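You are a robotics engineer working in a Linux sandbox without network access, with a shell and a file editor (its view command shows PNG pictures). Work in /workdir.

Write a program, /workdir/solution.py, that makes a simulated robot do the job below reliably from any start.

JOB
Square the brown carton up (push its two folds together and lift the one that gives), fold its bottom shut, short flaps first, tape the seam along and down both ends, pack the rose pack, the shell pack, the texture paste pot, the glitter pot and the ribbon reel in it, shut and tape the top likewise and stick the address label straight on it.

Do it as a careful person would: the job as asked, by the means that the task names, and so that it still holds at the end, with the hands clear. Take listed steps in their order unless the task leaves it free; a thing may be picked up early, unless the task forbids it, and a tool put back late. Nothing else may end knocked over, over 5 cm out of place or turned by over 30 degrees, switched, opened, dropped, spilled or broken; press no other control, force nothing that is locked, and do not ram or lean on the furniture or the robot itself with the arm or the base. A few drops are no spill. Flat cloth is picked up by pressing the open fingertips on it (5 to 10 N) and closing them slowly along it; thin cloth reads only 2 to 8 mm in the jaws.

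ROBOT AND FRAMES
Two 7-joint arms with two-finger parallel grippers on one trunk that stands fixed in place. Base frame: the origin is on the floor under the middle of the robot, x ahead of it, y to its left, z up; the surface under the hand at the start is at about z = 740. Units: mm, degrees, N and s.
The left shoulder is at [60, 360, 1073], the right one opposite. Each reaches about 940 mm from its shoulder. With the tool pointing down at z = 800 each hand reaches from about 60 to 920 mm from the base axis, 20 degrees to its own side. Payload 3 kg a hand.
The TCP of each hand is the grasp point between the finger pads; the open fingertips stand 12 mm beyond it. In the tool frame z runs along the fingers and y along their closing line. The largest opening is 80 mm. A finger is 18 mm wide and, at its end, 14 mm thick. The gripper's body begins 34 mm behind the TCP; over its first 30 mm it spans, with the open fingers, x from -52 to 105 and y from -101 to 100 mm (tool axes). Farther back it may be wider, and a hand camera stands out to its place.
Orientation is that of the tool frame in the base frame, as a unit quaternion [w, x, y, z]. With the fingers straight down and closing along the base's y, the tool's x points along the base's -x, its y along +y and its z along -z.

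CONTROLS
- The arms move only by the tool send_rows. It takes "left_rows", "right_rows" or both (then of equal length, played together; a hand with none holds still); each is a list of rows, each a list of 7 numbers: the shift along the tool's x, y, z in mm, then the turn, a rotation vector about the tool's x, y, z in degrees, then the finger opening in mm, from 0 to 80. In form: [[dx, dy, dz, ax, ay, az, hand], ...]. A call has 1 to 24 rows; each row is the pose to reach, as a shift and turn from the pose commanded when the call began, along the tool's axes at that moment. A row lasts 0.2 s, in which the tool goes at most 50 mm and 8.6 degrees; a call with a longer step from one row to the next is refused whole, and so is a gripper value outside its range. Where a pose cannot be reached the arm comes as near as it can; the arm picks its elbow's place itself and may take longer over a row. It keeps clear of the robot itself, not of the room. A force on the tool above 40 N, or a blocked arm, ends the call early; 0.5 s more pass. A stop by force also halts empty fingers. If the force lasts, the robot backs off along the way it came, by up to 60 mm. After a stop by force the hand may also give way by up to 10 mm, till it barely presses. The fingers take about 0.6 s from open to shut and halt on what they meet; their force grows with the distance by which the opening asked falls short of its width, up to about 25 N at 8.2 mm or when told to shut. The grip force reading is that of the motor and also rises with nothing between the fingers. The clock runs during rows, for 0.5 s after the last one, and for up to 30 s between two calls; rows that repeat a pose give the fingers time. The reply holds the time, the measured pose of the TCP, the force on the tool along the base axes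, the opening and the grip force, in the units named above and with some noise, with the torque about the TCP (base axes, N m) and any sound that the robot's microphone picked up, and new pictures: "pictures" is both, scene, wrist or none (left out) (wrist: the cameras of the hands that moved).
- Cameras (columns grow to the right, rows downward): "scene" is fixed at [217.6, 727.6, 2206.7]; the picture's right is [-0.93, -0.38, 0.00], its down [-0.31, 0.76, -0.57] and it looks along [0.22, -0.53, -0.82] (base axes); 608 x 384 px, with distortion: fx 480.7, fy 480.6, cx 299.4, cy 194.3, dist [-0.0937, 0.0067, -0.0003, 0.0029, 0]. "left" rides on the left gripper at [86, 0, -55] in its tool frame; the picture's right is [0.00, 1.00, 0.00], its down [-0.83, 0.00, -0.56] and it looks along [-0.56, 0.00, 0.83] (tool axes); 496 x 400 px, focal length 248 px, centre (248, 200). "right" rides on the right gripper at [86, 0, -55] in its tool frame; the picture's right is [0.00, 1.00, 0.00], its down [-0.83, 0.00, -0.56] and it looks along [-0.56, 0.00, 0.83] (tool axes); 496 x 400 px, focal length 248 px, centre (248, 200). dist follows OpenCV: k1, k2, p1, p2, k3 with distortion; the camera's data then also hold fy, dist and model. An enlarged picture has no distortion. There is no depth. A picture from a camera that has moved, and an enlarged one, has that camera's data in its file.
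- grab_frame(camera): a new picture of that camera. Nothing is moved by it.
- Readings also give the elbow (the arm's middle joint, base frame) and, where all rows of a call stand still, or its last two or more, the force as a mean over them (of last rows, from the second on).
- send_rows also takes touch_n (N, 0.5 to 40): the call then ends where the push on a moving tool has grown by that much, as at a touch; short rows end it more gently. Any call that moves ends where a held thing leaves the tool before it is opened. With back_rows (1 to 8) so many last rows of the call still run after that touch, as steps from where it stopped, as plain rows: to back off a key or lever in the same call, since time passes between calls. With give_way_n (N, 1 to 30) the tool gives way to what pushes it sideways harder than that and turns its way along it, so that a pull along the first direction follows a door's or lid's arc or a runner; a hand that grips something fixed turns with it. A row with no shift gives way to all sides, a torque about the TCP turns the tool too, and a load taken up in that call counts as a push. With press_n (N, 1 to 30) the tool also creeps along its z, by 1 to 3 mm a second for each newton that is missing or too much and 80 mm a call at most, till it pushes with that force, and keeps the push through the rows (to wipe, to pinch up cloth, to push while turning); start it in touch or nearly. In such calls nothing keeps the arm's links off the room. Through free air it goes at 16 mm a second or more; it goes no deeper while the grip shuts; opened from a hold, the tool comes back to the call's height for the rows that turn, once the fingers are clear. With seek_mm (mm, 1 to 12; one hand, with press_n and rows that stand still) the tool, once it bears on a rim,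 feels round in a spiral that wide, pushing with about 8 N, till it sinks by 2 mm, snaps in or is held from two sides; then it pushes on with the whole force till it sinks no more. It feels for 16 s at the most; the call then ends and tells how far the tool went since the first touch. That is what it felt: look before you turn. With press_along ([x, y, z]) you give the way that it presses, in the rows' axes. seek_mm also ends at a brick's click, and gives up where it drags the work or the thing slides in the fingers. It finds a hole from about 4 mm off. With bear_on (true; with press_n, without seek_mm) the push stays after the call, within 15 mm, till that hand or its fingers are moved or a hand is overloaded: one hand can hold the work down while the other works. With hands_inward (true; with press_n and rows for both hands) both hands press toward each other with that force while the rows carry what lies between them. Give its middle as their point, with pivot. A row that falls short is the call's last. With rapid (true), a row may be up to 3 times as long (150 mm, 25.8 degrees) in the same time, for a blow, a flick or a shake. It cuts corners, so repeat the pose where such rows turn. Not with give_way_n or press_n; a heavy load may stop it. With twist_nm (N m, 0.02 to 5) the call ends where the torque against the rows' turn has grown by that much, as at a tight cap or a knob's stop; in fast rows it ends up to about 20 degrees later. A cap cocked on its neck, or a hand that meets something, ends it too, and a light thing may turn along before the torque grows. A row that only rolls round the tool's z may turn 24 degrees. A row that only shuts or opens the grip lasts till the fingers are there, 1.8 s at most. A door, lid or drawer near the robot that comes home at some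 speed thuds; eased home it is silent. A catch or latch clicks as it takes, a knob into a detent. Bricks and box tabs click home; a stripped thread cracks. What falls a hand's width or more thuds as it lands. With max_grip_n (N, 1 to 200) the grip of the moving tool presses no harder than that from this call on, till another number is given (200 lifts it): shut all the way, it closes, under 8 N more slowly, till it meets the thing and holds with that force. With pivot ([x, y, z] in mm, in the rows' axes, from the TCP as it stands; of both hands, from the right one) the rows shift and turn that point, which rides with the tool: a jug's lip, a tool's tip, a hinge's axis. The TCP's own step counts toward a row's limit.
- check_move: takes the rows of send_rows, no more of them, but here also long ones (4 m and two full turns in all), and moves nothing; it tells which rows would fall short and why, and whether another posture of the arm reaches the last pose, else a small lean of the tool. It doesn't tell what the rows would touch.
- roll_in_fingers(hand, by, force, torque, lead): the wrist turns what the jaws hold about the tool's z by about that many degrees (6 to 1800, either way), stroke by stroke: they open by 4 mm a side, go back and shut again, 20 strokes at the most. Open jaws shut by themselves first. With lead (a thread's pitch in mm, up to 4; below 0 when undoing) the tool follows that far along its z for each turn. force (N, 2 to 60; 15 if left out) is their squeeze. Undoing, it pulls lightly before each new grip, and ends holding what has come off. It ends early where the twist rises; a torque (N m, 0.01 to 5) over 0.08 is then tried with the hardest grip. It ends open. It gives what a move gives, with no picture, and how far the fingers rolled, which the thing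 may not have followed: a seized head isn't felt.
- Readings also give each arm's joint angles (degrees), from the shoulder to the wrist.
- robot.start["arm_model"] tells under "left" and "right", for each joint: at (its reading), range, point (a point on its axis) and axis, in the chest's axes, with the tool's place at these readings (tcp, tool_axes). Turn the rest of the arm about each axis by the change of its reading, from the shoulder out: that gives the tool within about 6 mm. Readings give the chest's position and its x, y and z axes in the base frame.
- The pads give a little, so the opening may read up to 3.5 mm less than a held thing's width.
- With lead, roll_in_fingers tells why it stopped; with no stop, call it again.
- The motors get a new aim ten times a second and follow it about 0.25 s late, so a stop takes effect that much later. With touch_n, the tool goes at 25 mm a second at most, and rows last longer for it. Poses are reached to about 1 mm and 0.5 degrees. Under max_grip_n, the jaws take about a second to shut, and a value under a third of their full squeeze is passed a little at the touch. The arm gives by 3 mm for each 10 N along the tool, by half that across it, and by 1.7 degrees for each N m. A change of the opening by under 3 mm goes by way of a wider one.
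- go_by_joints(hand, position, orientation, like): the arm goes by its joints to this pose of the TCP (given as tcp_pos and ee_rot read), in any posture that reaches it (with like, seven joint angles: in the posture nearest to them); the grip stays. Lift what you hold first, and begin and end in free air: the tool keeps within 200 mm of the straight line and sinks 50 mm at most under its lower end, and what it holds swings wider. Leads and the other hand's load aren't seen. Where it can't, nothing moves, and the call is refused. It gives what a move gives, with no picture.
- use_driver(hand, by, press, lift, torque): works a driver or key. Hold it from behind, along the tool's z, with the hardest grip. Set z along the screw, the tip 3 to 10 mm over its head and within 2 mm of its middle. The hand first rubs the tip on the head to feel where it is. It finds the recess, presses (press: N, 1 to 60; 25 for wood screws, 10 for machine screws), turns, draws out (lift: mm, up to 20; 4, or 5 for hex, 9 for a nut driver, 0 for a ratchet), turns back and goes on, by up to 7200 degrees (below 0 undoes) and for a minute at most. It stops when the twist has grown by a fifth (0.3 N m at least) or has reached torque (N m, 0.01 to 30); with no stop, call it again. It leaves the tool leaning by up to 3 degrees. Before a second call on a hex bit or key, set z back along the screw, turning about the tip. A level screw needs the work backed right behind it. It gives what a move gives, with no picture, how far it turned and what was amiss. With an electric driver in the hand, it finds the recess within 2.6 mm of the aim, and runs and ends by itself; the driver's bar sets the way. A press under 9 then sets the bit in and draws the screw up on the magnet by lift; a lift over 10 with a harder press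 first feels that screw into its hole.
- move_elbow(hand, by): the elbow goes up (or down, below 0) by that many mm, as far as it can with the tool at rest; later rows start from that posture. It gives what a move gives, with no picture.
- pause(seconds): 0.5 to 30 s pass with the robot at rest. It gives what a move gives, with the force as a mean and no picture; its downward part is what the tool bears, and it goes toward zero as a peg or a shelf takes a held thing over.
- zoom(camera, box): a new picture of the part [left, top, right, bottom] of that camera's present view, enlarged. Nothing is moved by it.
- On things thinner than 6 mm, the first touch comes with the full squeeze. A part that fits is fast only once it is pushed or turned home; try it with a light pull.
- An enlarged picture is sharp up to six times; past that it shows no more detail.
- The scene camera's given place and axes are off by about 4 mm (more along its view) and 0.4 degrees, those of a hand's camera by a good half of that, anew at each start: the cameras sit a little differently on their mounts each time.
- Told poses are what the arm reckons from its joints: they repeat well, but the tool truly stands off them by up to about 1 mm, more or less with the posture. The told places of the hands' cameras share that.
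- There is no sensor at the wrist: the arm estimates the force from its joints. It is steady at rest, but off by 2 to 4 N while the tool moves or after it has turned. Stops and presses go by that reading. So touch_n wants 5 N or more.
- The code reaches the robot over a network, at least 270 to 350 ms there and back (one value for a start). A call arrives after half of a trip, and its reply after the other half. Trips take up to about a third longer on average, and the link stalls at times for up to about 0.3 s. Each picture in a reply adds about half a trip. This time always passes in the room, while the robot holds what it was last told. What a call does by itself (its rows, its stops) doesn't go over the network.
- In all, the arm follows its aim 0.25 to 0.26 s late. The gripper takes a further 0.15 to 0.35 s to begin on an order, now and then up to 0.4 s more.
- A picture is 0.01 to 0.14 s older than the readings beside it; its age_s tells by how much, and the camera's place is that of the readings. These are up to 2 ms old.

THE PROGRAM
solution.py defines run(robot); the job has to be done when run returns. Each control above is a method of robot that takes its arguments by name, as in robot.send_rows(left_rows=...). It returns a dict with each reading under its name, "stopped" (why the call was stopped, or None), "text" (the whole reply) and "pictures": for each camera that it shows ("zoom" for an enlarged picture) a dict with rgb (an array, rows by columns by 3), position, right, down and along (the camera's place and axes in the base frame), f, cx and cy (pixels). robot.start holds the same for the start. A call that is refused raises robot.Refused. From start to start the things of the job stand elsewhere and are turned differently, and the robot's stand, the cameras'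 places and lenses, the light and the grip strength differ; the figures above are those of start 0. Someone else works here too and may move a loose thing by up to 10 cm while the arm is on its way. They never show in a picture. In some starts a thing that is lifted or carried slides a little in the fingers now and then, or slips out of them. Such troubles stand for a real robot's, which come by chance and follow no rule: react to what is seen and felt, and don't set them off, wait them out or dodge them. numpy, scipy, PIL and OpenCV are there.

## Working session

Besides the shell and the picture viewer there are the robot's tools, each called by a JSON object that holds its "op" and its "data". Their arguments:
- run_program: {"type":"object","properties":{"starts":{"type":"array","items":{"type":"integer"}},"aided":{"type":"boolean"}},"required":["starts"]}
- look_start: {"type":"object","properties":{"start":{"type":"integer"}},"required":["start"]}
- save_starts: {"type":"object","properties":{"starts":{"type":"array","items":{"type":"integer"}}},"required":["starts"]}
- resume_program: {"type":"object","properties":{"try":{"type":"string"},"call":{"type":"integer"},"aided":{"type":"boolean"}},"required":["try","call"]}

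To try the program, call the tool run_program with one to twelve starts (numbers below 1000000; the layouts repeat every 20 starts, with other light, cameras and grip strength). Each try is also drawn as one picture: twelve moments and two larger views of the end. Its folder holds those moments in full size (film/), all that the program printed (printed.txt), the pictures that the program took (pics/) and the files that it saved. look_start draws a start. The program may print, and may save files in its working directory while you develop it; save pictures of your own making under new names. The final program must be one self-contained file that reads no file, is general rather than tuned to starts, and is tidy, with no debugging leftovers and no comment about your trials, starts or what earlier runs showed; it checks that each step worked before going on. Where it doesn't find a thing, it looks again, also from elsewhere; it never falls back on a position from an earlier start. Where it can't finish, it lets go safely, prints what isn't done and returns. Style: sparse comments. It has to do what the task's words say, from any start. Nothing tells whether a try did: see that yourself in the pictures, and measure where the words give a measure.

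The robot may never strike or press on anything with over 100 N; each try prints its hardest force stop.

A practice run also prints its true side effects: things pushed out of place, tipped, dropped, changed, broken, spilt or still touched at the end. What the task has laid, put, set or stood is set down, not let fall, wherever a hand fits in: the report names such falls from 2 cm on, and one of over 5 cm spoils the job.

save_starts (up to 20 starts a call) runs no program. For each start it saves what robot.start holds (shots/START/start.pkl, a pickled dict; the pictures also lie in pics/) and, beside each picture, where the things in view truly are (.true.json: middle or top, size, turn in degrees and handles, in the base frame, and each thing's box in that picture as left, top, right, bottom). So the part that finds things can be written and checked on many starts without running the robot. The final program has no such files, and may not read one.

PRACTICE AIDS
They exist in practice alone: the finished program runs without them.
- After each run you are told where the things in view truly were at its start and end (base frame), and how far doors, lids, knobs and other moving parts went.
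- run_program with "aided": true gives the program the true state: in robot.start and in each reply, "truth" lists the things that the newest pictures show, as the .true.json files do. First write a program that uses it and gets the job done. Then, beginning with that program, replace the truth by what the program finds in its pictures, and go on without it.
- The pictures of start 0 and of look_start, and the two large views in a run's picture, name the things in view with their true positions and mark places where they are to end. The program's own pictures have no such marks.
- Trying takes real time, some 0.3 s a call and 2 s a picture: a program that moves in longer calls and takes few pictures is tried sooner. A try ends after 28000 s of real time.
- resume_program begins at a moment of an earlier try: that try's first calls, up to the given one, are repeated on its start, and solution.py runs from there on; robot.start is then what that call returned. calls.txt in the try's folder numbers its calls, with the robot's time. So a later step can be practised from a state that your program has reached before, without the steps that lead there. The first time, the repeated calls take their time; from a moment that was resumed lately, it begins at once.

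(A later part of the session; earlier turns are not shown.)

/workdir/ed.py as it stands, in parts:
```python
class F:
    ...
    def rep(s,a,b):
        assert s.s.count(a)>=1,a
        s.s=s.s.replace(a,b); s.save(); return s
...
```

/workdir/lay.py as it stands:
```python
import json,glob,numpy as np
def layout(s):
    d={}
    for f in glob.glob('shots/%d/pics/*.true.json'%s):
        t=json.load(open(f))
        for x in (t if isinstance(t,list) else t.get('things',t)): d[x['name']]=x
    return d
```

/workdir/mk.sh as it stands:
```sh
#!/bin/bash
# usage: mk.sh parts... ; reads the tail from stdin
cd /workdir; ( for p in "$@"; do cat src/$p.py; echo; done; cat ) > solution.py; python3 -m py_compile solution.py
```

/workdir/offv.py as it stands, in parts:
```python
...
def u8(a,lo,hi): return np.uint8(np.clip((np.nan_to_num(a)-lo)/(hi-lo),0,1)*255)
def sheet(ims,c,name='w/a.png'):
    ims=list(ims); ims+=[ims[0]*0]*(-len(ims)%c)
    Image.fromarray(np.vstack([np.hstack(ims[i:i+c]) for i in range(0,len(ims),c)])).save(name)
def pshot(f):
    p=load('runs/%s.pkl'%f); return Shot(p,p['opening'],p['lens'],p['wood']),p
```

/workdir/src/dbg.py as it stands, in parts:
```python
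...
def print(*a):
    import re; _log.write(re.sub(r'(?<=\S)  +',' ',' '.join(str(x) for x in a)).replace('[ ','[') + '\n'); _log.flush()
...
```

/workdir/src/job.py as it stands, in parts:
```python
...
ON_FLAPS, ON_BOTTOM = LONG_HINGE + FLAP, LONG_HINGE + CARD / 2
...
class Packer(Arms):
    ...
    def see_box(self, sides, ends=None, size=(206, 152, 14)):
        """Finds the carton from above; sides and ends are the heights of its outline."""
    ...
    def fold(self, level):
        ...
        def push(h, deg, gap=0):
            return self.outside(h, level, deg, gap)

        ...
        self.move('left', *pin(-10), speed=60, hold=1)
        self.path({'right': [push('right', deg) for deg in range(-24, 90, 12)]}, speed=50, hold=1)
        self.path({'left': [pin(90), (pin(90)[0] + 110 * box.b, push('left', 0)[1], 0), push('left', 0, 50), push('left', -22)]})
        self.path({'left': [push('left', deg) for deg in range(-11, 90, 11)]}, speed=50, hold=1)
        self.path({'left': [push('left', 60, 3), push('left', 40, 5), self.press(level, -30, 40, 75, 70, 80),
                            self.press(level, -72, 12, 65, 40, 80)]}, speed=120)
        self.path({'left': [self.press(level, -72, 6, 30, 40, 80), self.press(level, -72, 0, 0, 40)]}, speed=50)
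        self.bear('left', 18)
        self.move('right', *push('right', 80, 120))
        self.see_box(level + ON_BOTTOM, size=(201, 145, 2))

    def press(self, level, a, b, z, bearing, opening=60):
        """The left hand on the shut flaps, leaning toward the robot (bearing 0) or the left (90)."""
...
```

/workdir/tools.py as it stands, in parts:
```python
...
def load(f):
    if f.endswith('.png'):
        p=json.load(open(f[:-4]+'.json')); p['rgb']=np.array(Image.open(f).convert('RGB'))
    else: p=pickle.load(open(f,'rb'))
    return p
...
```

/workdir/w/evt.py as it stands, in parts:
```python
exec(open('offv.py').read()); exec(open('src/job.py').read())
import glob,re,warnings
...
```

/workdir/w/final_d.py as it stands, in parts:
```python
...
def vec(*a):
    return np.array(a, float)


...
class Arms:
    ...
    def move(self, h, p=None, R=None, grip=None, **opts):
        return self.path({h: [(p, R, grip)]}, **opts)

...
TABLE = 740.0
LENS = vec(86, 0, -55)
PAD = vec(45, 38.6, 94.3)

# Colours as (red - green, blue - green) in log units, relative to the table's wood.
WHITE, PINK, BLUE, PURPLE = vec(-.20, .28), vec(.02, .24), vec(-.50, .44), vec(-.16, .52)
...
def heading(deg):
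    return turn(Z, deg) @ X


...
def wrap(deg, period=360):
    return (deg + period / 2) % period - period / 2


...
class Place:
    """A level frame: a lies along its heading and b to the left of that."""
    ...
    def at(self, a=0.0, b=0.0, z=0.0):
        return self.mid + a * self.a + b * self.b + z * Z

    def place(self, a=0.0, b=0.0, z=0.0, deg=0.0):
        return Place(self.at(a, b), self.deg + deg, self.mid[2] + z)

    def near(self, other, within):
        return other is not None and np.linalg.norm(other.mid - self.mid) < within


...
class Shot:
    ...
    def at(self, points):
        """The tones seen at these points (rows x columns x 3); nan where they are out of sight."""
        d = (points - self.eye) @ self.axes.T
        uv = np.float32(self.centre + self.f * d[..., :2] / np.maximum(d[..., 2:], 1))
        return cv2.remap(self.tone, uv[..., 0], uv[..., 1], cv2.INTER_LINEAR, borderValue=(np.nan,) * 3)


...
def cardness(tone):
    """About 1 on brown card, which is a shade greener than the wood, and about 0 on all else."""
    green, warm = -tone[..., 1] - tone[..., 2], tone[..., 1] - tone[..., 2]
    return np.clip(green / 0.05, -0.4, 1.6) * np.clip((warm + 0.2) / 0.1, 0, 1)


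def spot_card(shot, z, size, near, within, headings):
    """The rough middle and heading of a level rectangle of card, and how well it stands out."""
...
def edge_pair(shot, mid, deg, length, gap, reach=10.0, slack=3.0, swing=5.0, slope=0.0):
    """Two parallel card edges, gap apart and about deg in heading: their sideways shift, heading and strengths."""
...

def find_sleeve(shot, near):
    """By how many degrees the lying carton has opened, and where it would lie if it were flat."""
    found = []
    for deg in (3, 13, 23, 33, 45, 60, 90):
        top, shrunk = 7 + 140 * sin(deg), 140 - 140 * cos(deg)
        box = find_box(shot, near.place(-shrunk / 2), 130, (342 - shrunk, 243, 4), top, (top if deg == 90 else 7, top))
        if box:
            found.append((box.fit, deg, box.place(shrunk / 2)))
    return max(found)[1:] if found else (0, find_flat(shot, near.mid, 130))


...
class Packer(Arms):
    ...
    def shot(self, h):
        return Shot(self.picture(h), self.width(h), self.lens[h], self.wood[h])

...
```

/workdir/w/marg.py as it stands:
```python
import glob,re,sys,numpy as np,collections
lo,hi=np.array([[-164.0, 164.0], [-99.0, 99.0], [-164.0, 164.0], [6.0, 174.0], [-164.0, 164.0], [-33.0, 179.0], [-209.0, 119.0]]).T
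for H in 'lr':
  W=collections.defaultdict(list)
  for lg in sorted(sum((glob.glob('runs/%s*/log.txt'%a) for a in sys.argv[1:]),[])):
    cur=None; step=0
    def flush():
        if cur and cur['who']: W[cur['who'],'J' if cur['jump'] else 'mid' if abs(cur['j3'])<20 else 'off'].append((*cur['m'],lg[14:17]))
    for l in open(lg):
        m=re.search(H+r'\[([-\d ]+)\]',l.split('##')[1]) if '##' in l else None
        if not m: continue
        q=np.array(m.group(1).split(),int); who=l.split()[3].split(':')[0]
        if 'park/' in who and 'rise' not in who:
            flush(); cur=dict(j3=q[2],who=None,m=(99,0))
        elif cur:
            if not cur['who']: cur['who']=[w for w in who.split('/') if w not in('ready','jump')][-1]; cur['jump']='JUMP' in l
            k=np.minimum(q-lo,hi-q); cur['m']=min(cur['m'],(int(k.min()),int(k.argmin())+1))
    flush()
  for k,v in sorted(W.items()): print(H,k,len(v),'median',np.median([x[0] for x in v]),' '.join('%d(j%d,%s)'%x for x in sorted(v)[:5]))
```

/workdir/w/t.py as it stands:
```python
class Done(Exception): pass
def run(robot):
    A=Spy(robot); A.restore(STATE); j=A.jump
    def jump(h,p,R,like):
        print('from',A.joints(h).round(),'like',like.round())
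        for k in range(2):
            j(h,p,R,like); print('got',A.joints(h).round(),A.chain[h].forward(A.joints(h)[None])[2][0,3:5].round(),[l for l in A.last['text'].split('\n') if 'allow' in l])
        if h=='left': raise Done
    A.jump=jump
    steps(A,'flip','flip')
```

```bash
cd /workdir; cat offv.py; cat src/spy.py; cat src/main.py; ls runs/107_start379 | head -30; ls w
```

```text
from tools import *
from lay import layout
import time
for f in ('core','kin','see'): exec(open('src/%s.py'%f).read())
np.set_printoptions(precision=1,suppress=True,linewidth=200)
def offs(s):
    st=pickle.load(open('shots/%d/start.pkl'%s,'rb'))
    return [lens_offset([st['pictures'][h],load('sv/%s_%d.pkl'%(k,s))]) for h,k in zip(HANDS,('a0','a1'))]
def shots(s,w=1):
    o=offs(s); return [Shot(load('sv/%s_%d.pkl'%(k,s)),80,w*(o[i] if o[i] is not None else 0*X)) for k,i in (('a0',0),('a1',1),('b0',0))]
def u8(a,lo,hi): return np.uint8(np.clip((np.nan_to_num(a)-lo)/(hi-lo),0,1)*255)
def sheet(ims,c,name='w/a.png'):
    ims=list(ims); ims+=[ims[0]*0]*(-len(ims)%c)
    Image.fromarray(np.vstack([np.hstack(ims[i:i+c]) for i in range(0,len(ims),c)])).save(name)
def pshot(f):
    p=load('runs/%s.pkl'%f); return Shot(p,p['opening'],p['lens'],p['wood']),p

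import traceback
NAMES='survey slide square stand fold1 tape1 flip spread rose shell paste glitter reel lift fold2 tape2 label'.split()
_gih=gun_in_hand
def gun_in_hand(shot,p,R):
    r=_gih(shot,p,R); x=T(Spy.me.rep,'teal tape gun'); print('    in hand',r,x and (R.T@(x['centre']-p),x['tilt']),'grip',Spy.me.last['right_grip_force']); return r
class Link:
    def __init__(s,robot):
        s.r=robot; s.Refused=robot.Refused; s.start=dict(robot.start); s.n=0
        if 'arm_model' not in s.start: s.start.update(ARM0)
    def __getattr__(s,k):
        def f(**a):
            r=getattr(s.r,k)(**a); s.n+=1
            if k in('send_rows','go_by_joints','move_elbow'):
                st=[x for x in traceback.extract_stack()[:-1] if x.name not in('play','path','move','steps','run','<module>','_run_code','_run_module_as_main')]
                t='%d t%.0f %s'%(s.n,r['time'],'/'.join(x.name for x in st[-3:])+':%d'%st[-1].lineno if st else '')+(' JUMP' if k!='send_rows' else '')
                u=''
                for h in HANDS:
                    if h+'_rows' in a or a.get('hand')==h:
                        t+=' | %s %s F%s w%.1f'%(h[0],np.round(r[h+'_tcp_pos']).astype(int),np.round(r.get(h+'_mean force',r[h+'_force'])).astype(int),r[h+'_grip_width'])
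                        q=np.array(r[h+'_joint angles']); w=Spy.me.chain[h].forward(q[None])[2][0,4,2]-TABLE; u+=' %s%s%d%s'%(h[0],q.round().astype(int),w,' LOW'*int(w<150))
                t+=' ##'+u
                print('  .',t.replace(' ##',' '+' '.join(l for l in r['text'].split('\n') if l.startswith('heard'))+'##')); note(r)
            return r
        return f
class Spy(Packer):
    count=0
    def __init__(self,robot):
        super().__init__(Link(robot)); self.where={}; Spy.me=self
    def picture(self,h):
        self.rep=self.robot.grab_frame(camera=h); p=self.rep['pictures'][h]; self.count+=1
        st=[x.name for x in traceback.extract_stack()[:-1] if x.name not in('steps','run','<module>','_run_code','_run_module_as_main','shot','peer')]
        pickle.dump(dict(p,truth=self.rep.get('truth'),lens=self.lens[h],wood=self.wood[h],opening=self.width(h),hand=h,step=self.step,by=st,poses={k:self.pose(k) for k in HANDS},near=getattr(self,'box',None) and self.box.__dict__),open('p%02d.pkl'%self.count,'wb'))
        print('  p%d'%self.count,h,'/'.join(st))
        for x in self.rep.get('truth') or []:
            if x['name'] in list(GOODS)+[LABEL,'teal tape gun','order board','label feeder','carton leaflet']:
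                c=np.array(x['centre']); o=self.where.get(x['name'])
                if o is not None and np.linalg.norm(c-o)>4: print('    moved',x['name'],o,'->',c,x['yaw'],x['tilt'],x['foot_top_z'])
                self.where[x['name']]=c
        return p
    def see_flat(self):
        r=super().see_flat(); tell(self.rep,'flat',r); return r
    def see_box(self,*a,**k):
        r=super().see_box(*a,**k); tell(self.rep,'f%.2f'%r.fit,r); return r
    def spy(self,tag,name=None):
        r=zoomat(self,'right',self.box.at(0,33,115),150,name) if name else self.robot.grab_frame(camera='left')
        x=T(r,LABEL)
        if x: print('   ',tag,x['centre'],x['yaw'],x['tilt'],x['foot_top_z'])
    def mark(self,name):
        print('==',name,'t=%.1f'%self.last['time'])
        d={k:(('P',v.mid.tolist(),float(v.deg),float(v.skew)) if isinstance(v,Place) else v) for k,v in self.__dict__.items() if k in ('lens','wood','box','gun','packed','station','grip')}
        d['things']={k:(v.mid.tolist(),float(v.deg)) for k,v in self.things.items()}
        d['front']=self.bench.front
        pickle.dump(d,open('st_%s.pkl'%name,'wb'))
    def restore(self,b):
        d=pickle.loads(b); self.bench=Bench.__new__(Bench); self.bench.front=d.pop('front')
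        self.things={k:Place(m,g,m[2]) for k,(m,g) in d.pop('things',{}).items()}
        for k,v in d.items(): setattr(self,k,Place(v[1],v[2],v[1][2]) if isinstance(v,tuple) else v)
        self.box.skew=d['box'][3]; self.step='x'
def steps(A,a='survey',b='label'):
    for name,(_,f,*k) in list(zip(NAMES,A.steps()))[NAMES.index(a):NAMES.index(b)+1]:
        A.step=name
        try: f(*k)
        except Exception as e:
            print('FAILED',name,repr(e),'/'.join('%s:%d'%(x.name,x.lineno) for x in traceback.extract_tb(e.__traceback__)[1:]))
            for c in ('scene','left','right'): tell(snap(A,c,'f0'+c))
            return False
        A.mark(name)
    return True

def run(robot):
    packer = Packer(robot)
    steps = packer.steps()
    for k, (_, step, *args) in enumerate(steps):
        try:
            step(*args)
        except Exception as why:
            print('Stopped: %s. Not done: %s.' % (why, ', '.join(name for name, *_ in steps[k:])))
            break
    packer.clear_hands()
calls.txt
f0left.pkl
f0left.png
f0right.pkl
f0right.png
f0scene.pkl
f0scene.png
film
film.png
log.txt
p01.pkl
p02.pkl
p03.pkl
p04.pkl
p05.pkl
p06.pkl
p07.pkl
p08.pkl
p09.pkl
p10.pkl
p11.pkl
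p12.pkl
p13.pkl
p14.pkl
p15.pkl
p16.pkl
p17.pkl
pics
printed.txt
solution.py
a.png
b.png
benches.pkl
boxcases.pkl
cand.pkl
cand.py
cl.py
drop.py
ev.py
evb.py
evc.py
evg.out
evg.pkl
evg.py
evg2.pkl
evg2.py
evg3.py
evl.py
evt.py
exp.py
final_a.py
final_b.py
final_c.py
final_d.py
flipg.py
full.py
gun.py
guns.pkl
hang.py
job_a.py
job_b.py
job_c.py
lies.pkl
m_left0.png
m_left1.png
m_right0.png
m_right1.png
m_scene0.png
m_scene1.png
marg.py
mkb.py
o-36.txt
o-42.txt
picks.py
rebuild.py
scenes.png
see_b.py
see_before.py
see_c.py
sta.py
state.txt
stations.pkl
t.py
t020.py
t029.py
tail.py
tumble.py
tv.py
view.py
wl.py
```

```bash
cd /workdir; cat w/evb.py; cat w/mkb.py; python3 - <<E
from offv import *
s,p=pshot('107_start379/p12')
n=p['near']; near=Place(n['mid'],n['deg'],740); print(near.mid,near.deg)
sides=121.7+52.45; size=(201,145,2); ends=(sides,sides)
def fitted(mid, deg, swing):
    shift, lean, one = edge_pair(s, mid, deg, size[0] - 30, size[1], 16, size[2], swing)
    mid = vec(*(mid + shift * heading(deg + 90))[:2], TABLE + np.mean(ends))
    shift, deg, other = edge_pair(s, mid, lean - 90, 122, size[0], 22, 1.5, 9, ends[1] - ends[0])
    print(mid+shift*heading(lean),lean,deg+90-lean,one,other,shift)
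    return mid+shift*heading(lean),lean,deg+90-lean
r=spot_card(s,TABLE+sides,size[:2],near.mid,110,near.deg+np.arange(-45,46,3)); print(r)
a=fitted(near.at(z=sides),near.deg,5); b=fitted(r[1],r[2],15)
im=cv2.resize(np.array(p['rgb']),None,fx=2,fy=2)
def px(P):
    d=(P-s.eye)@s.axes.T; return tuple(int(v) for v in 2*(s.centre+.5+s.f*d[:2]/d[2]))
for (m,l,k),c in ((a,(255,0,0)),(b,(0,0,255))):
    P=[m+i*100.5*heading(l)+j*72.5*heading(l+90+k) for i,j in ((1,1),(1,-1),(-1,-1),(-1,1))]
    for i in range(4): cv2.line(im,px(P[i]),px(P[i-1]),c,1)
c=cv2.resize(u8(cardness(s.tone),-.4,1.6),None,fx=2,fy=2)
sheet([im,np.dstack([c]*3)],2)
E
```

```text
from offv import *
import glob,re
exec('\n'.join(l for l in re.findall(r'^def (?:T|wall|carton_truth)\(.*?(?=^def )',open('src/dbg.py').read(),re.S|re.M)))
ON_FLAPS,ON_BOTTOM=121.7,52.45
def cases():
    out=[]
    for d in sorted(glob.glob('runs/*')):
        if int(d[5:8])<50: continue
        k={}
        for f in sorted(glob.glob(d+'/p[0-9]*.pkl')):
            p=load(f)
            if 'see_box' not in p.get('by',[]) or not p['truth'] or wall(p) is None: continue
            c,R,th=carton_truth(p); fl={''.join(w[0] if w!='back' else 'k' for w in x['name'].split()[2:-1]):x['now'] for x in p['truth'] if 'flap' in x['name']}
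            by=p['by']; st=p['step']; az=azimuth(R[:,0])
            if th<70: continue
            lv=ON_FLAPS if R[2,2]>0 else ON_BOTTOM; e='b' if R[2,2]>0 else 't'; rim=lv+ON_FLAPS
            long=fl.get('k'+e,fl.get('f'+e,0))
            if abs(R[2,2])<0.9:
                if 'square' in by: continue
                kind='side'; args=((170,145,3),207,(207,207)); az=azimuth(R[:,2]); c=c-R[:,2]*33.5
            elif long>80: kind='shut'+'H'*('fold' in by); args=((201,145,2),lv+ON_BOTTOM,(lv+ON_BOTTOM,)*2)
            elif long<-30: kind='spread'; args=((206,256,8),148,(170,170))
            elif abs(long)<25:
                n=sum(fl.get(s+e,0)>20 for s in 'lr'); kind='open%d'%n
                args=((206,152,14),rim,[(rim-4,)*2,(rim-4,lv+46.7),(lv+46.7,)*2][n])
            else: continue
            out.append((f[5:-4],kind,args,c,az))
    return out
if __name__=='__main__':
    C=cases(); pickle.dump(C,open('w/boxcases.pkl','wb'))
    import collections; print(collections.Counter(c[1] for c in C))
exec(open('offv.py').read())
out=[]
for s in range(20):
    sh=shots(s); flat=find_flat(sh[1]); b=Bench(sh[:2],pickle.load(open('w/stations.pkl','rb'))[s]['front'],flat); out.append(b.__dict__)
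pickle.dump(out,open('w/benches.pkl','wb'))
[ 556.1 -214.9  740. ] 9.5
(0.5828362107276917, array([ 543.1, -219.9,  914.1]), np.float64(9.5))
[ 574.3 -214.1  914.1] 10.5 -9.0 (np.float64(0.7953645145939163), np.float64(0.7709480876658399)) (np.float64(0.730000932315148), np.float64(0.5454888823584874)) 18.0
[ 546.1 -219.4  914.1] 11.0 -2.5 (np.float64(0.7699410041347579), np.float64(0.793901987885292)) (np.float64(0.43530323369986357), np.float64(0.8296318514449913)) 3.0
```

View /workdir/w/a.png

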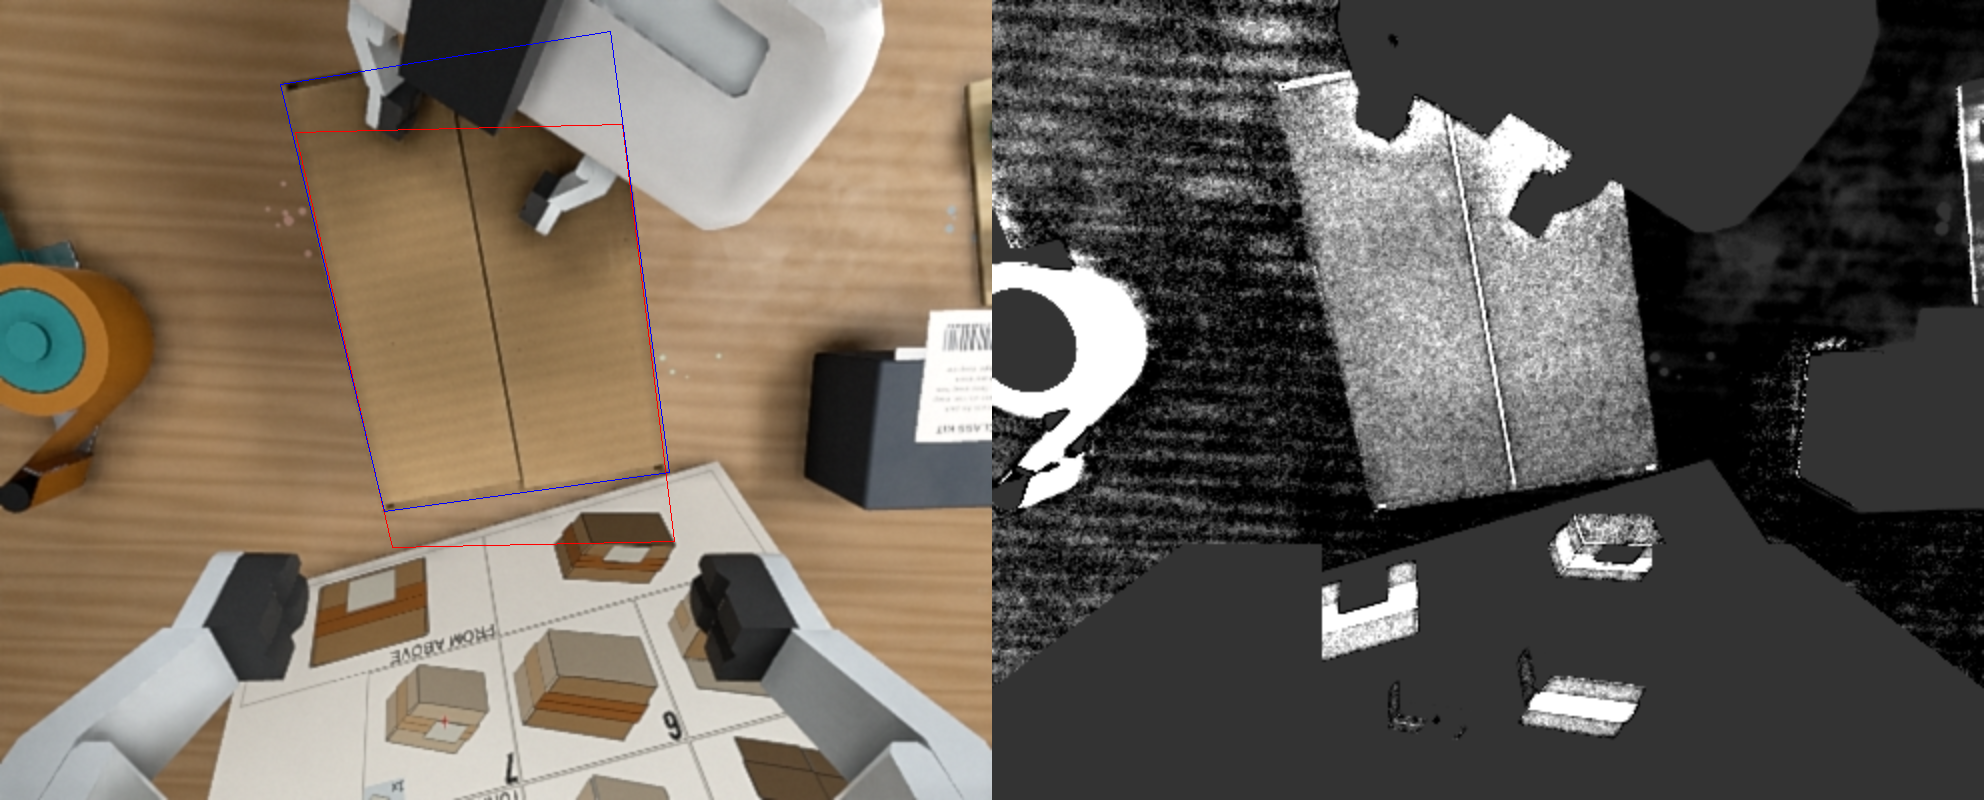

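```bash
cd /workdir; cat w/evc.py; time python3 - < w/evb.py; python3 - <<E
from offv import *
C=pickle.load(open('w/boxcases.pkl','rb'))
import collections
R=collections.defaultdict(list)
for f,kind,(size,sides,ends),c,az in C:
    if not kind.startswith('shut') and kind!='side': continue
    s,p=pshot(f); n=p['near']; near=Place(n['mid'],n['deg'],740)
    sc,mid,deg=spot_card(s,TABLE+sides,size[:2],near.mid,110,near.deg+np.arange(-45,46,3))
    d=mid-c; R[kind].append((d@heading(deg),d@heading(deg+90),wrap(deg-az,180),sc,f))
for k,v in R.items():
    a=np.array([x[:4] for x in v]); print(k,len(a)); print(np.percentile(a*(1,1,1,10),(0,1,5,50,95,99,100),axis=0).T)
    for x in v:
        if abs(x[0])>9 or abs(x[1])>9: print('   ',np.array(x[:4])*(1,1,1,10),x[4])
E
```

```text
from offv import *
import collections,multiprocessing as mp
cv2.setNumThreads(1)
C=load('w/boxcases.pkl')
def one(i):
    f,kind,args,c,az=C[i]; s,p=pshot(f); n=p['near']; near=Place(n['mid'],n['deg'],TABLE)
    if JIT:
        r=np.random.RandomState(i); near=Place(near.mid+r.uniform(-JIT,JIT,3),near.deg+r.uniform(-15,15),TABLE)
    b=find_box(s,near,110 if s.eye[2]-TABLE-args[1]<280 else 200,*args)
    if not b: return None
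    d=b.mid-c; return d@b.a,d@b.b,wrap(b.deg-az,180),b.skew,b.fit,np.linalg.norm((near.mid-c)[:2])
def report(jit=0,lim=6):
    global JIT; JIT=jit
    with mp.Pool(2) as P: R=P.map(one,range(len(C)))
    by=collections.defaultdict(list)
    for c,r in zip(C,R):
        if r: by[c[1]].append(r)
    for k,v in by.items():
        v=np.array(v); print(k,len(v),'mean',v.mean(0)[:5],'sd',v.std(0)[:5],'minfit %.2f'%v[:,4].min(),'prior',np.percentile(v[:,5],[50,95,100]))
    for c,r in zip(C,R):
        if not r or max(abs(r[0]-np.median(np.array(by[c[1]])[:,0])),abs(r[1]),abs(r[2])*2)>lim: print('  ',c[0],c[1],r and np.array(r))
Counter({'spread': 453, 'open0': 243, 'shut': 220, 'open1': 118, 'open2': 118, 'shutH': 115, 'side': 60})
shutH 115
[[ -4.6  -3.8  -2.5   0.3   3.3   5.3  28.3]
 [-11.8 -10.7  -3.1  -0.9   1.5   2.3   2.6]
 [ -3.2  -2.2  -1.7  -0.2   2.9   9.3  11.7]
 [  4.6   5.    5.8   7.7   8.9   9.2   9.5]]
    [28.3  0.4 -1.9  4.9] 079_start215/p12
    [ -4.6 -11.8  10.2   6.6] 094_start351/p128
    [  5.4 -11.6  11.7   5.6] 107_start375/p44
side 60
[[-2.4 -2.4 -2.  -0.7  2.9  3.4  3.8]
 [-7.4 -7.4 -7.  -5.7 -1.5 -1.3 -1.2]
 [-2.4 -2.4 -2.2  0.4  0.9  1.1  1.2]
 [ 7.2  7.3  7.4  8.5 10.  10.3 10.4]]
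shut 220
[[-7.3 -6.8 -4.7 -1.3  0.6  2.2  3.1]
 [-3.2 -3.1 -2.6 -0.4  1.3  2.   2.2]
 [-1.5 -1.2 -0.8 -0.   2.8  3.   3.3]
 [ 6.1  6.4  6.7  8.3  9.4  9.7  9.9]]
real	0m12.801s
user	0m3.041s
sys	0m2.036s
```

```bash
cd /workdir; (cat w/evc.py; echo "report(0,6)") > w/t.py; time python3 - < w/t.py; python3 - <<E
from offv import *
ims=[]
for f in ('079_start215/p12','094_start351/p128','107_start375/p44'):
    s,p=pshot(f); ims+=[np.array(p['rgb']),np.dstack([u8(cardness(s.tone),-.4,1.6)]*3)]
sheet(ims[::2]+ims[1::2],3)
E
```

```text
open0 243 mean [-0.  -0.1  0.  -1.   1.1] sd [1.4 0.8 0.2 3.8 0. ] minfit 0.97 prior [ 1.3  9.  18.4]
open1 118 mean [ 0.2  0.3  0.  -0.4  1.1] sd [1.  1.  0.2 2.5 0. ] minfit 0.90 prior [5.7 8.7 9.6]
open2 118 mean [ 0.4  0.2  0.  -0.3  1. ] sd [1.  1.  0.2 2.7 0. ] minfit 0.85 prior [3.5 5.  5.5]
shutH 115 mean [ 0.6  0.2  0.2 -0.5  0.8] sd [3.  0.6 0.3 2.4 0. ] minfit 0.69 prior [ 4.1 10.4 13. ]
side 60 mean [-0.5 -3.5  0.4  0.   1. ] sd [0.8 1.1 0.3 0.4 0. ] minfit 0.89 prior [1.3 2.6 3. ]
shut 220 mean [-0.   0.3  0.1 -0.2  0.9] sd [0.8 0.6 0.3 2.1 0. ] minfit 0.75 prior [ 1.6  4.2 13.4]
spread 446 mean [ 0.1 -0.1  0.1  2.2  1. ] sd [2.  1.8 0.4 0.6 0.1] minfit 0.63 prior [  1.3   9.1 109.3]
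   053_start1/p18 open0 [-16.2  -0.9   0.    0.    1.   18.4]
   080_start219/p26 spread [-6.2  0.5  0.   2.5  0.9  5.4]
   080_start219/p29 spread [-6.2  0.6  0.   2.5  0.9  6.2]
   081_start219/p27 spread [-7.1  2.2  0.4  2.   0.9  5.8]
   081_start219/p30 spread [-6.3  2.1  0.3  2.5  0.9  7.2]
   081_start219/p33 spread [-5.8  2.4  0.4  2.   0.9  6.1]
   081_start219/p36 spread [-6.3  1.9  0.4  2.   0.9  6.3]
   094_start340/p54 spread None
   094_start340/p55 spread None
   094_start342/p30 spread [  1.  -11.4   0.4   2.    1.    2.8]
   094_start342/p34 spread [ 0.6 -8.1  0.1  2.5  1.   2.1]
   094_start342/p37 spread [-0.1 -9.6  1.1  1.   1.   8.1]
   094_start342/p40 spread [ 0.5 -8.6  0.1  2.   1.   9.6]
   094_start342/p44 spread [ 0.3 -8.7  0.4  2.   1.   8.3]
   094_start342/p47 spread [ 0.3 -9.2  0.4  2.   1.   8.7]
   094_start342/p50 spread [ 0.1 -9.2  1.9  0.5  1.   9.2]
   094_start342/p54 spread [ 0.5 -8.5  0.2  2.   1.   9.5]
   094_start342/p57 spread [ 0.3 -9.5  1.2  1.   1.   8.5]
   094_start342/p60 spread [ 0.4 -9.5  0.7  1.5  1.   9.5]
   094_start342/p64 spread [ 0.4 -8.8  0.4  2.   1.   9.3]
   094_start342/p67 spread [ 0.4 -9.3  0.4  1.5  1.   8.8]
   094_start342/p75 spread [-21.3   3.5   0.2   2.5   0.6  36. ]
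   094_start342/p76 spread None
   094_start342/p79 spread None
   094_start342/p80 spread None
   094_start342/p84 spread None
   094_start342/p85 spread None
   107_start379/p12 shutH [30.7 -0.1 -0.1 -9.   0.7 13. ]
real	5m31.038s
user	10m42.792s
sys	0m8.158s
```

View /workdir/w/a.png

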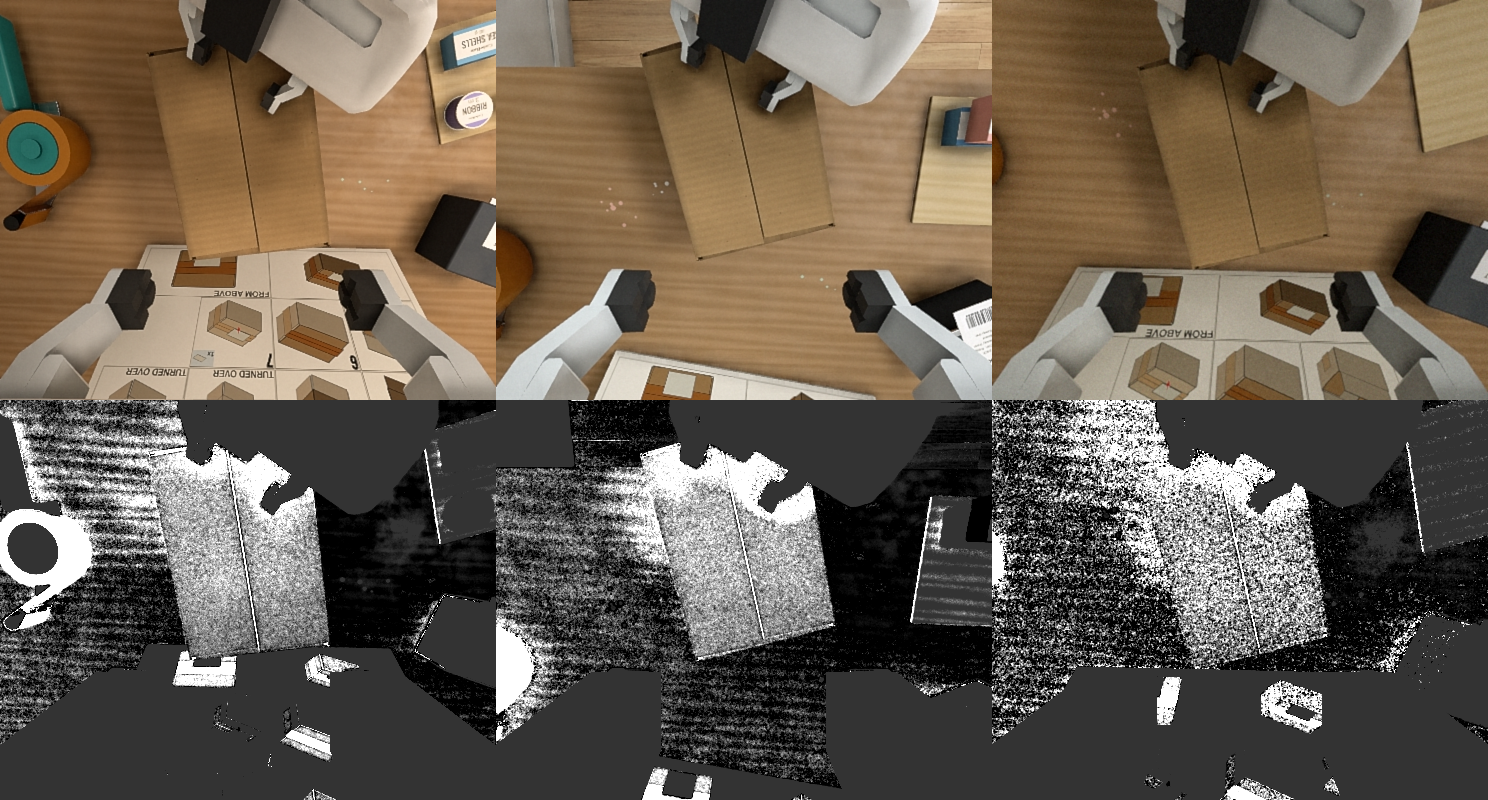

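```bash
cd /workdir; cat > w/t.py <<E
from offv import *
C=[c for c in pickle.load(open('w/boxcases.pkl','rb')) if c[1]=='shutH']
def seam_end(shot, top):
    along = np.arange(20, 150)
    light = np.nan_to_num(shot.at(top.mid + along[:, None, None] * top.a + np.arange(-9, 9.1, 0.5)[:, None] * top.b)[..., 0])
    dark = np.median(light, axis=1)[:, None] - light
    k = np.clip(np.argmax(dark[:40].mean(axis=0)), 3, 33)
    dark = dark[:, k - 3:k + 4].max(axis=1)
    global ref; ref=np.median(dark[:40])
    return along[np.argmax(np.cumsum(np.minimum(dark / np.median(dark[:40]), 0.8) - 0.5))]
R=[]
rs=np.random.RandomState(0)
for f,kind,(size,sides,ends),c,az in C:
    s,p=pshot(f)
    for k in range(5):
        da=rs.uniform(-32,32)
        top=Place(c,wrap(az,180)+0.2+rs.randn()*.3,TABLE+sides).place(da,rs.randn()*.7)
        R.append((seam_end(s,top)+da,ref,f))
a=np.array([r[:2] for r in R]); print(np.percentile(a*(1,10),(0,1,5,25,50,75,95,99,100),axis=0).T)
for r in R:
    if abs(r[0]-np.median(a[:,0]))>3.5: print(r)
E
python3 - < w/t.py
```

```text
[[87.5 88.7 91.2 92.6 94.  95.7 97.8 99.2 99.9]
 [ 2.5  2.8  3.1  4.4  6.7  8.7 13.4 18.2 21.7]]
(np.float64(97.7989328297855), np.float32(0.83117384), '061_start110/p12')
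(np.float64(97.64323788810258), np.float32(0.85355437), '061_start110/p12')
(np.float64(97.58127114752342), np.float32(0.8592448), '061_start110/p12')
(np.float64(97.94262967066672), np.float32(0.6292751), '066_start200/p11')
(np.float64(98.33903586828919), np.float32(0.28654116), '068_start203/p12')
(np.float64(97.56392822702266), np.float32(0.271259), '068_start203/p12')
(np.float64(99.54410828272152), np.float32(0.30476105), '068_start203/p43')
(np.float64(98.12422324774994), np.float32(0.25367558), '074_start212/p12')
(np.float64(99.3875347977765), np.float32(0.25404587), '074_start212/p12')
(np.float64(98.38208009989721), np.float32(0.2804881), '074_start212/p12')
(np.float64(98.88075247145787), np.float32(0.27944523), '074_start212/p12')
(np.float64(99.17946925771393), np.float32(0.25135717), '074_start212/p12')
(np.float64(90.21547686500088), np.float32(1.5978222), '074_start213/p40')
(np.float64(99.89085907328837), np.float32(0.32629067), '079_start211/p12')
(np.float64(97.5415341398358), np.float32(0.34608024), '079_start211/p12')
(np.float64(97.96175796684173), np.float32(0.51076734), '080_start222/p13')
(np.float64(97.51054504959279), np.float32(0.47450906), '080_start222/p13')
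(np.float64(97.85326470042943), np.float32(0.52392495), '080_start222/p13')
(np.float64(97.6133013751823), np.float32(0.478448), '080_start222/p13')
(np.float64(97.90065287351122), np.float32(0.50326836), '080_start222/p13')
(np.float64(97.48110282933405), np.float32(1.086178), '080_start237/p12')
(np.float64(97.74578941148164), np.float32(0.40261084), '082_start255/p12')
(np.float64(98.03450654073208), np.float32(0.40014464), '082_start255/p12')
(np.float64(99.26446776504037), np.float32(0.39904335), '082_start255/p12')
(np.float64(90.28753168003095), np.float32(0.71440005), '083_start223/p51')
(np.float64(90.43894703063907), np.float32(0.7669993), '083_start233/p11')
(np.float64(98.80699379073796), np.float32(0.7833222), '086_start241/p11')
(np.float64(98.88290302661083), np.float32(0.38807535), '086_start246/p11')
(np.float64(98.31700887156263), np.float32(0.39164948), '086_start246/p11')
(np.float64(97.49559932459229), np.float32(0.5680666), '086_start258/p12')
(np.float64(98.58001208375083), np.float32(0.36216447), '094_start340/p12')
(np.float64(98.86323076936152), np.float32(0.351519), '094_start345/p11')
(np.float64(98.07349228695767), np.float32(0.36370492), '094_start345/p11')
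(np.float64(97.99956344360584), np.float32(0.3668583), '094_start345/p11')
(np.float64(97.65008638236122), np.float32(0.38482577), '094_start345/p11')
(np.float64(98.81931043414843), np.float32(0.35931987), '094_start345/p11')
(np.float64(98.32063275459552), np.float32(0.3252251), '094_start347/p11')
(np.float64(97.67793657607268), np.float32(0.34736508), '094_start347/p11')
(np.float64(97.53708863342649), np.float32(0.33531806), '094_start347/p11')
(np.float64(97.81570008134787), np.float32(0.32835937), '094_start347/p11')
(np.float64(89.65869265464454), np.float32(1.6054828), '094_start356/p13')
(np.float64(87.83212616417725), np.float32(1.6426189), '094_start356/p63')
(np.float64(88.0788615014007), np.float32(1.6090996), '094_start356/p63')
(np.float64(97.5796535087361), np.float32(0.5630437), '107_start376/p12')
(np.float64(98.0937515027509), np.float32(0.58029103), '107_start376/p12')
(np.float64(99.06657717429748), np.float32(0.5579917), '107_start376/p12')
(np.float64(99.27044396991305), np.float32(0.28158224), '107_start377/p12')
(np.float64(98.96393766970778), np.float32(0.28930587), '107_start377/p12')
(np.float64(97.79736389986282), np.float32(0.28186047), '107_start377/p12')
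(np.float64(99.16278933118821), np.float32(0.2934776), '107_start377/p12')
(np.float64(97.48116531630572), np.float32(0.65573245), '107_start379/p12')
(np.float64(97.66207966369188), np.float32(0.6279683), '107_start379/p12')
(np.float64(98.3909608928506), np.float32(0.42051014), '107_start383/p11')
(np.float64(88.813135514384), np.float32(0.7552346), '107_start390/p40')
(np.float64(88.21449818210442), np.float32(0.8788731), '107_start390/p40')
(np.float64(88.15535343709986), np.float32(0.839826), '107_start390/p40')
(np.float64(87.54755775024242), np.float32(0.89226663), '107_start390/p40')
(np.float64(88.32349611924013), np.float32(0.77277267), '107_start390/p40')
```

```bash
cd /workdir; cat ed.py; python3 - <<E
from ed import F
F('see').rep('''def find_sleeve(''','''def along_seam(shot, top):
    """The shut carton, placed by the end of its seam, which marks the far edge while a hand hides the near one."""
    along = np.arange(20, 150)
    light = np.nan_to_num(shot.at(top.at(along[:, None, None], np.arange(-9, 9.1, 0.5)[:, None]))[..., 0])
    dark = np.median(light, axis=1)[:, None] - light
    k = np.clip(np.argmax(dark[:40].mean(axis=0)), 3, 33)
    dark = dark[:, k - 3:k + 4].max(axis=1)
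    top = top.place(along[np.argmax(np.cumsum(np.minimum(dark / np.median(dark[:40]), 0.8) - 0.5))] - 94)
    return Place(top.at(edge_pair(shot, top.mid, top.deg - 90, 122, SHUT[0], 8, 1.5, 6)[0]), top.deg, TABLE)


def find_sleeve(''')
F('see').rep('''PAD = vec(45, 38.6, 94.3)
''','''PAD = vec(45, 38.6, 94.3)
SHUT = 201, 145, 2  # the shut carton's length and width, and how far the width may differ
''')
s=open('src/job.py').read().replace('size=(201, 145, 2)','size=SHUT')
s=s.replace('''        self.move('right', *push('right', 80, 120))
        self.see_box(level + ON_BOTTOM, size=SHUT)
''','''        self.move('right', *push('right', 80, 120))
        top = self.see_box(level + ON_BOTTOM, size=SHUT).place(z=level + ON_BOTTOM)
        self.box = along_seam(self.view, top)
''')
open('src/job.py','w').write(s)
E
grep -n "SHUT" src/*.py; cat > w/t.py <<E
from offv import *
C=[c for c in pickle.load(open('w/boxcases.pkl','rb')) if c[1]=='shutH']
R=[]
rs=np.random.RandomState(0)
for f,kind,(size,sides,ends),c,az in C:
    s,p=pshot(f)
    for k in range(4):
        da=rs.uniform(-32,32)*(k>0)
        top=Place(c,wrap(az,180)+0.2+rs.randn()*.3,TABLE+sides).place(da,rs.randn()*.7)
        R.append(((along_seam(s,top).mid-c)@top.a,f))
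a=np.array([r[0] for r in R]); print(np.percentile(a,(0,1,5,25,50,75,95,99,100),axis=0).T)
for r in R:
    if abs(r[0]-np.median(a))>2.5: print(r)
E
python3 - < w/t.py
```

```text
class F:
    def __init__(s,n): s.n='/workdir/src/%s.py'%n; s.s=open(s.n).read()
    def rep(s,a,b):
        assert s.s.count(a)>=1,a
        s.s=s.s.replace(a,b); s.save(); return s
    def cut(s,a,b,new):
        i=s.s.index(a); j=s.s.index(b,i+1) if b else len(s.s)
        s.s=s.s[:i]+new+s.s[j:]; s.save(); return s
    def add(s,new): s.s+=new; s.save(); return s
    def save(s): open(s.n,'w').write(s.s)
src/job.py:381:        top = self.see_box(level + ON_BOTTOM, size=SHUT).place(z=level + ON_BOTTOM)
src/job.py:449:            self.see_box(level + ON_BOTTOM, size=SHUT)
src/job.py:522:        box, goal = self.see_box(ON_FLAPS + ON_BOTTOM, size=SHUT), self.station
src/job.py:792:        self.see_box(2 * ON_BOTTOM, size=SHUT)
src/see.py:5:SHUT = 201, 145, 2  # the shut carton's length and width, and how far the width may differ
src/see.py:228:    return Place(top.at(edge_pair(shot, top.mid, top.deg - 90, 122, SHUT[0], 8, 1.5, 6)[0]), top.deg, TABLE)
[-2.  -1.5 -1.2 -0.2  0.5  1.   1.9  2.1  2.9]
```

```bash
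cd /workdir; ./mk.sh core kin see job main </dev/null; cp solution.py w/final_e.py; python3 -m pyflakes solution.py 2>&1 | head; python3 -c "import ast;ast.parse(open('/workdir/solution.py').read())"; wc solution.py; python3 - 107 < w/marg.py | tail -20
```

```text
python3.13: No module named pyflakes
 1474  9796 74508 solution.py
l ('fold', 'J') 2 median 27.5 27(j6,372) 28(j6,374)
l ('fold', 'mid') 19 median 34.0 27(j6,375) 27(j6,376) 27(j6,377) 28(j6,373) 29(j6,390)
l ('peer', 'mid') 66 median 41.5 11(j4,374) 11(j4,374) 12(j4,374) 14(j4,374) 17(j5,375)
l ('pry', 'mid') 11 median 41.0 32(j4,374) 35(j2,386) 36(j4,379) 37(j2,378) 40(j4,373)
l ('raise_flaps', 'mid') 10 median 47.5 44(j4,376) 45(j4,373) 45(j4,374) 46(j4,372) 46(j4,377)
l ('spread', 'mid') 10 median 50.0 48(j2,386) 49(j6,374) 49(j6,376) 49(j6,377) 50(j2,383)
l ('tip_over', 'mid') 31 median 16.0 8(j5,377) 9(j5,386) 10(j7,378) 12(j5,375) 12(j7,372)
r ('label', 'mid') 10 median 32.5 28(j4,375) 30(j4,377) 31(j4,390) 32(j4,374) 32(j4,383)
r ('peer', 'mid') 24 median 77.0 12(j4,377) 14(j4,373) 14(j4,374) 14(j4,376) 15(j4,375)
r ('take', 'J') 15 median 16.0 0(j2,375) 9(j7,383) 10(j7,378) 12(j7,383) 13(j4,372)
r ('take', 'mid') 19 median 32.0 15(j7,383) 18(j4,390) 23(j4,386) 23(j7,390) 24(j4,378)
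```

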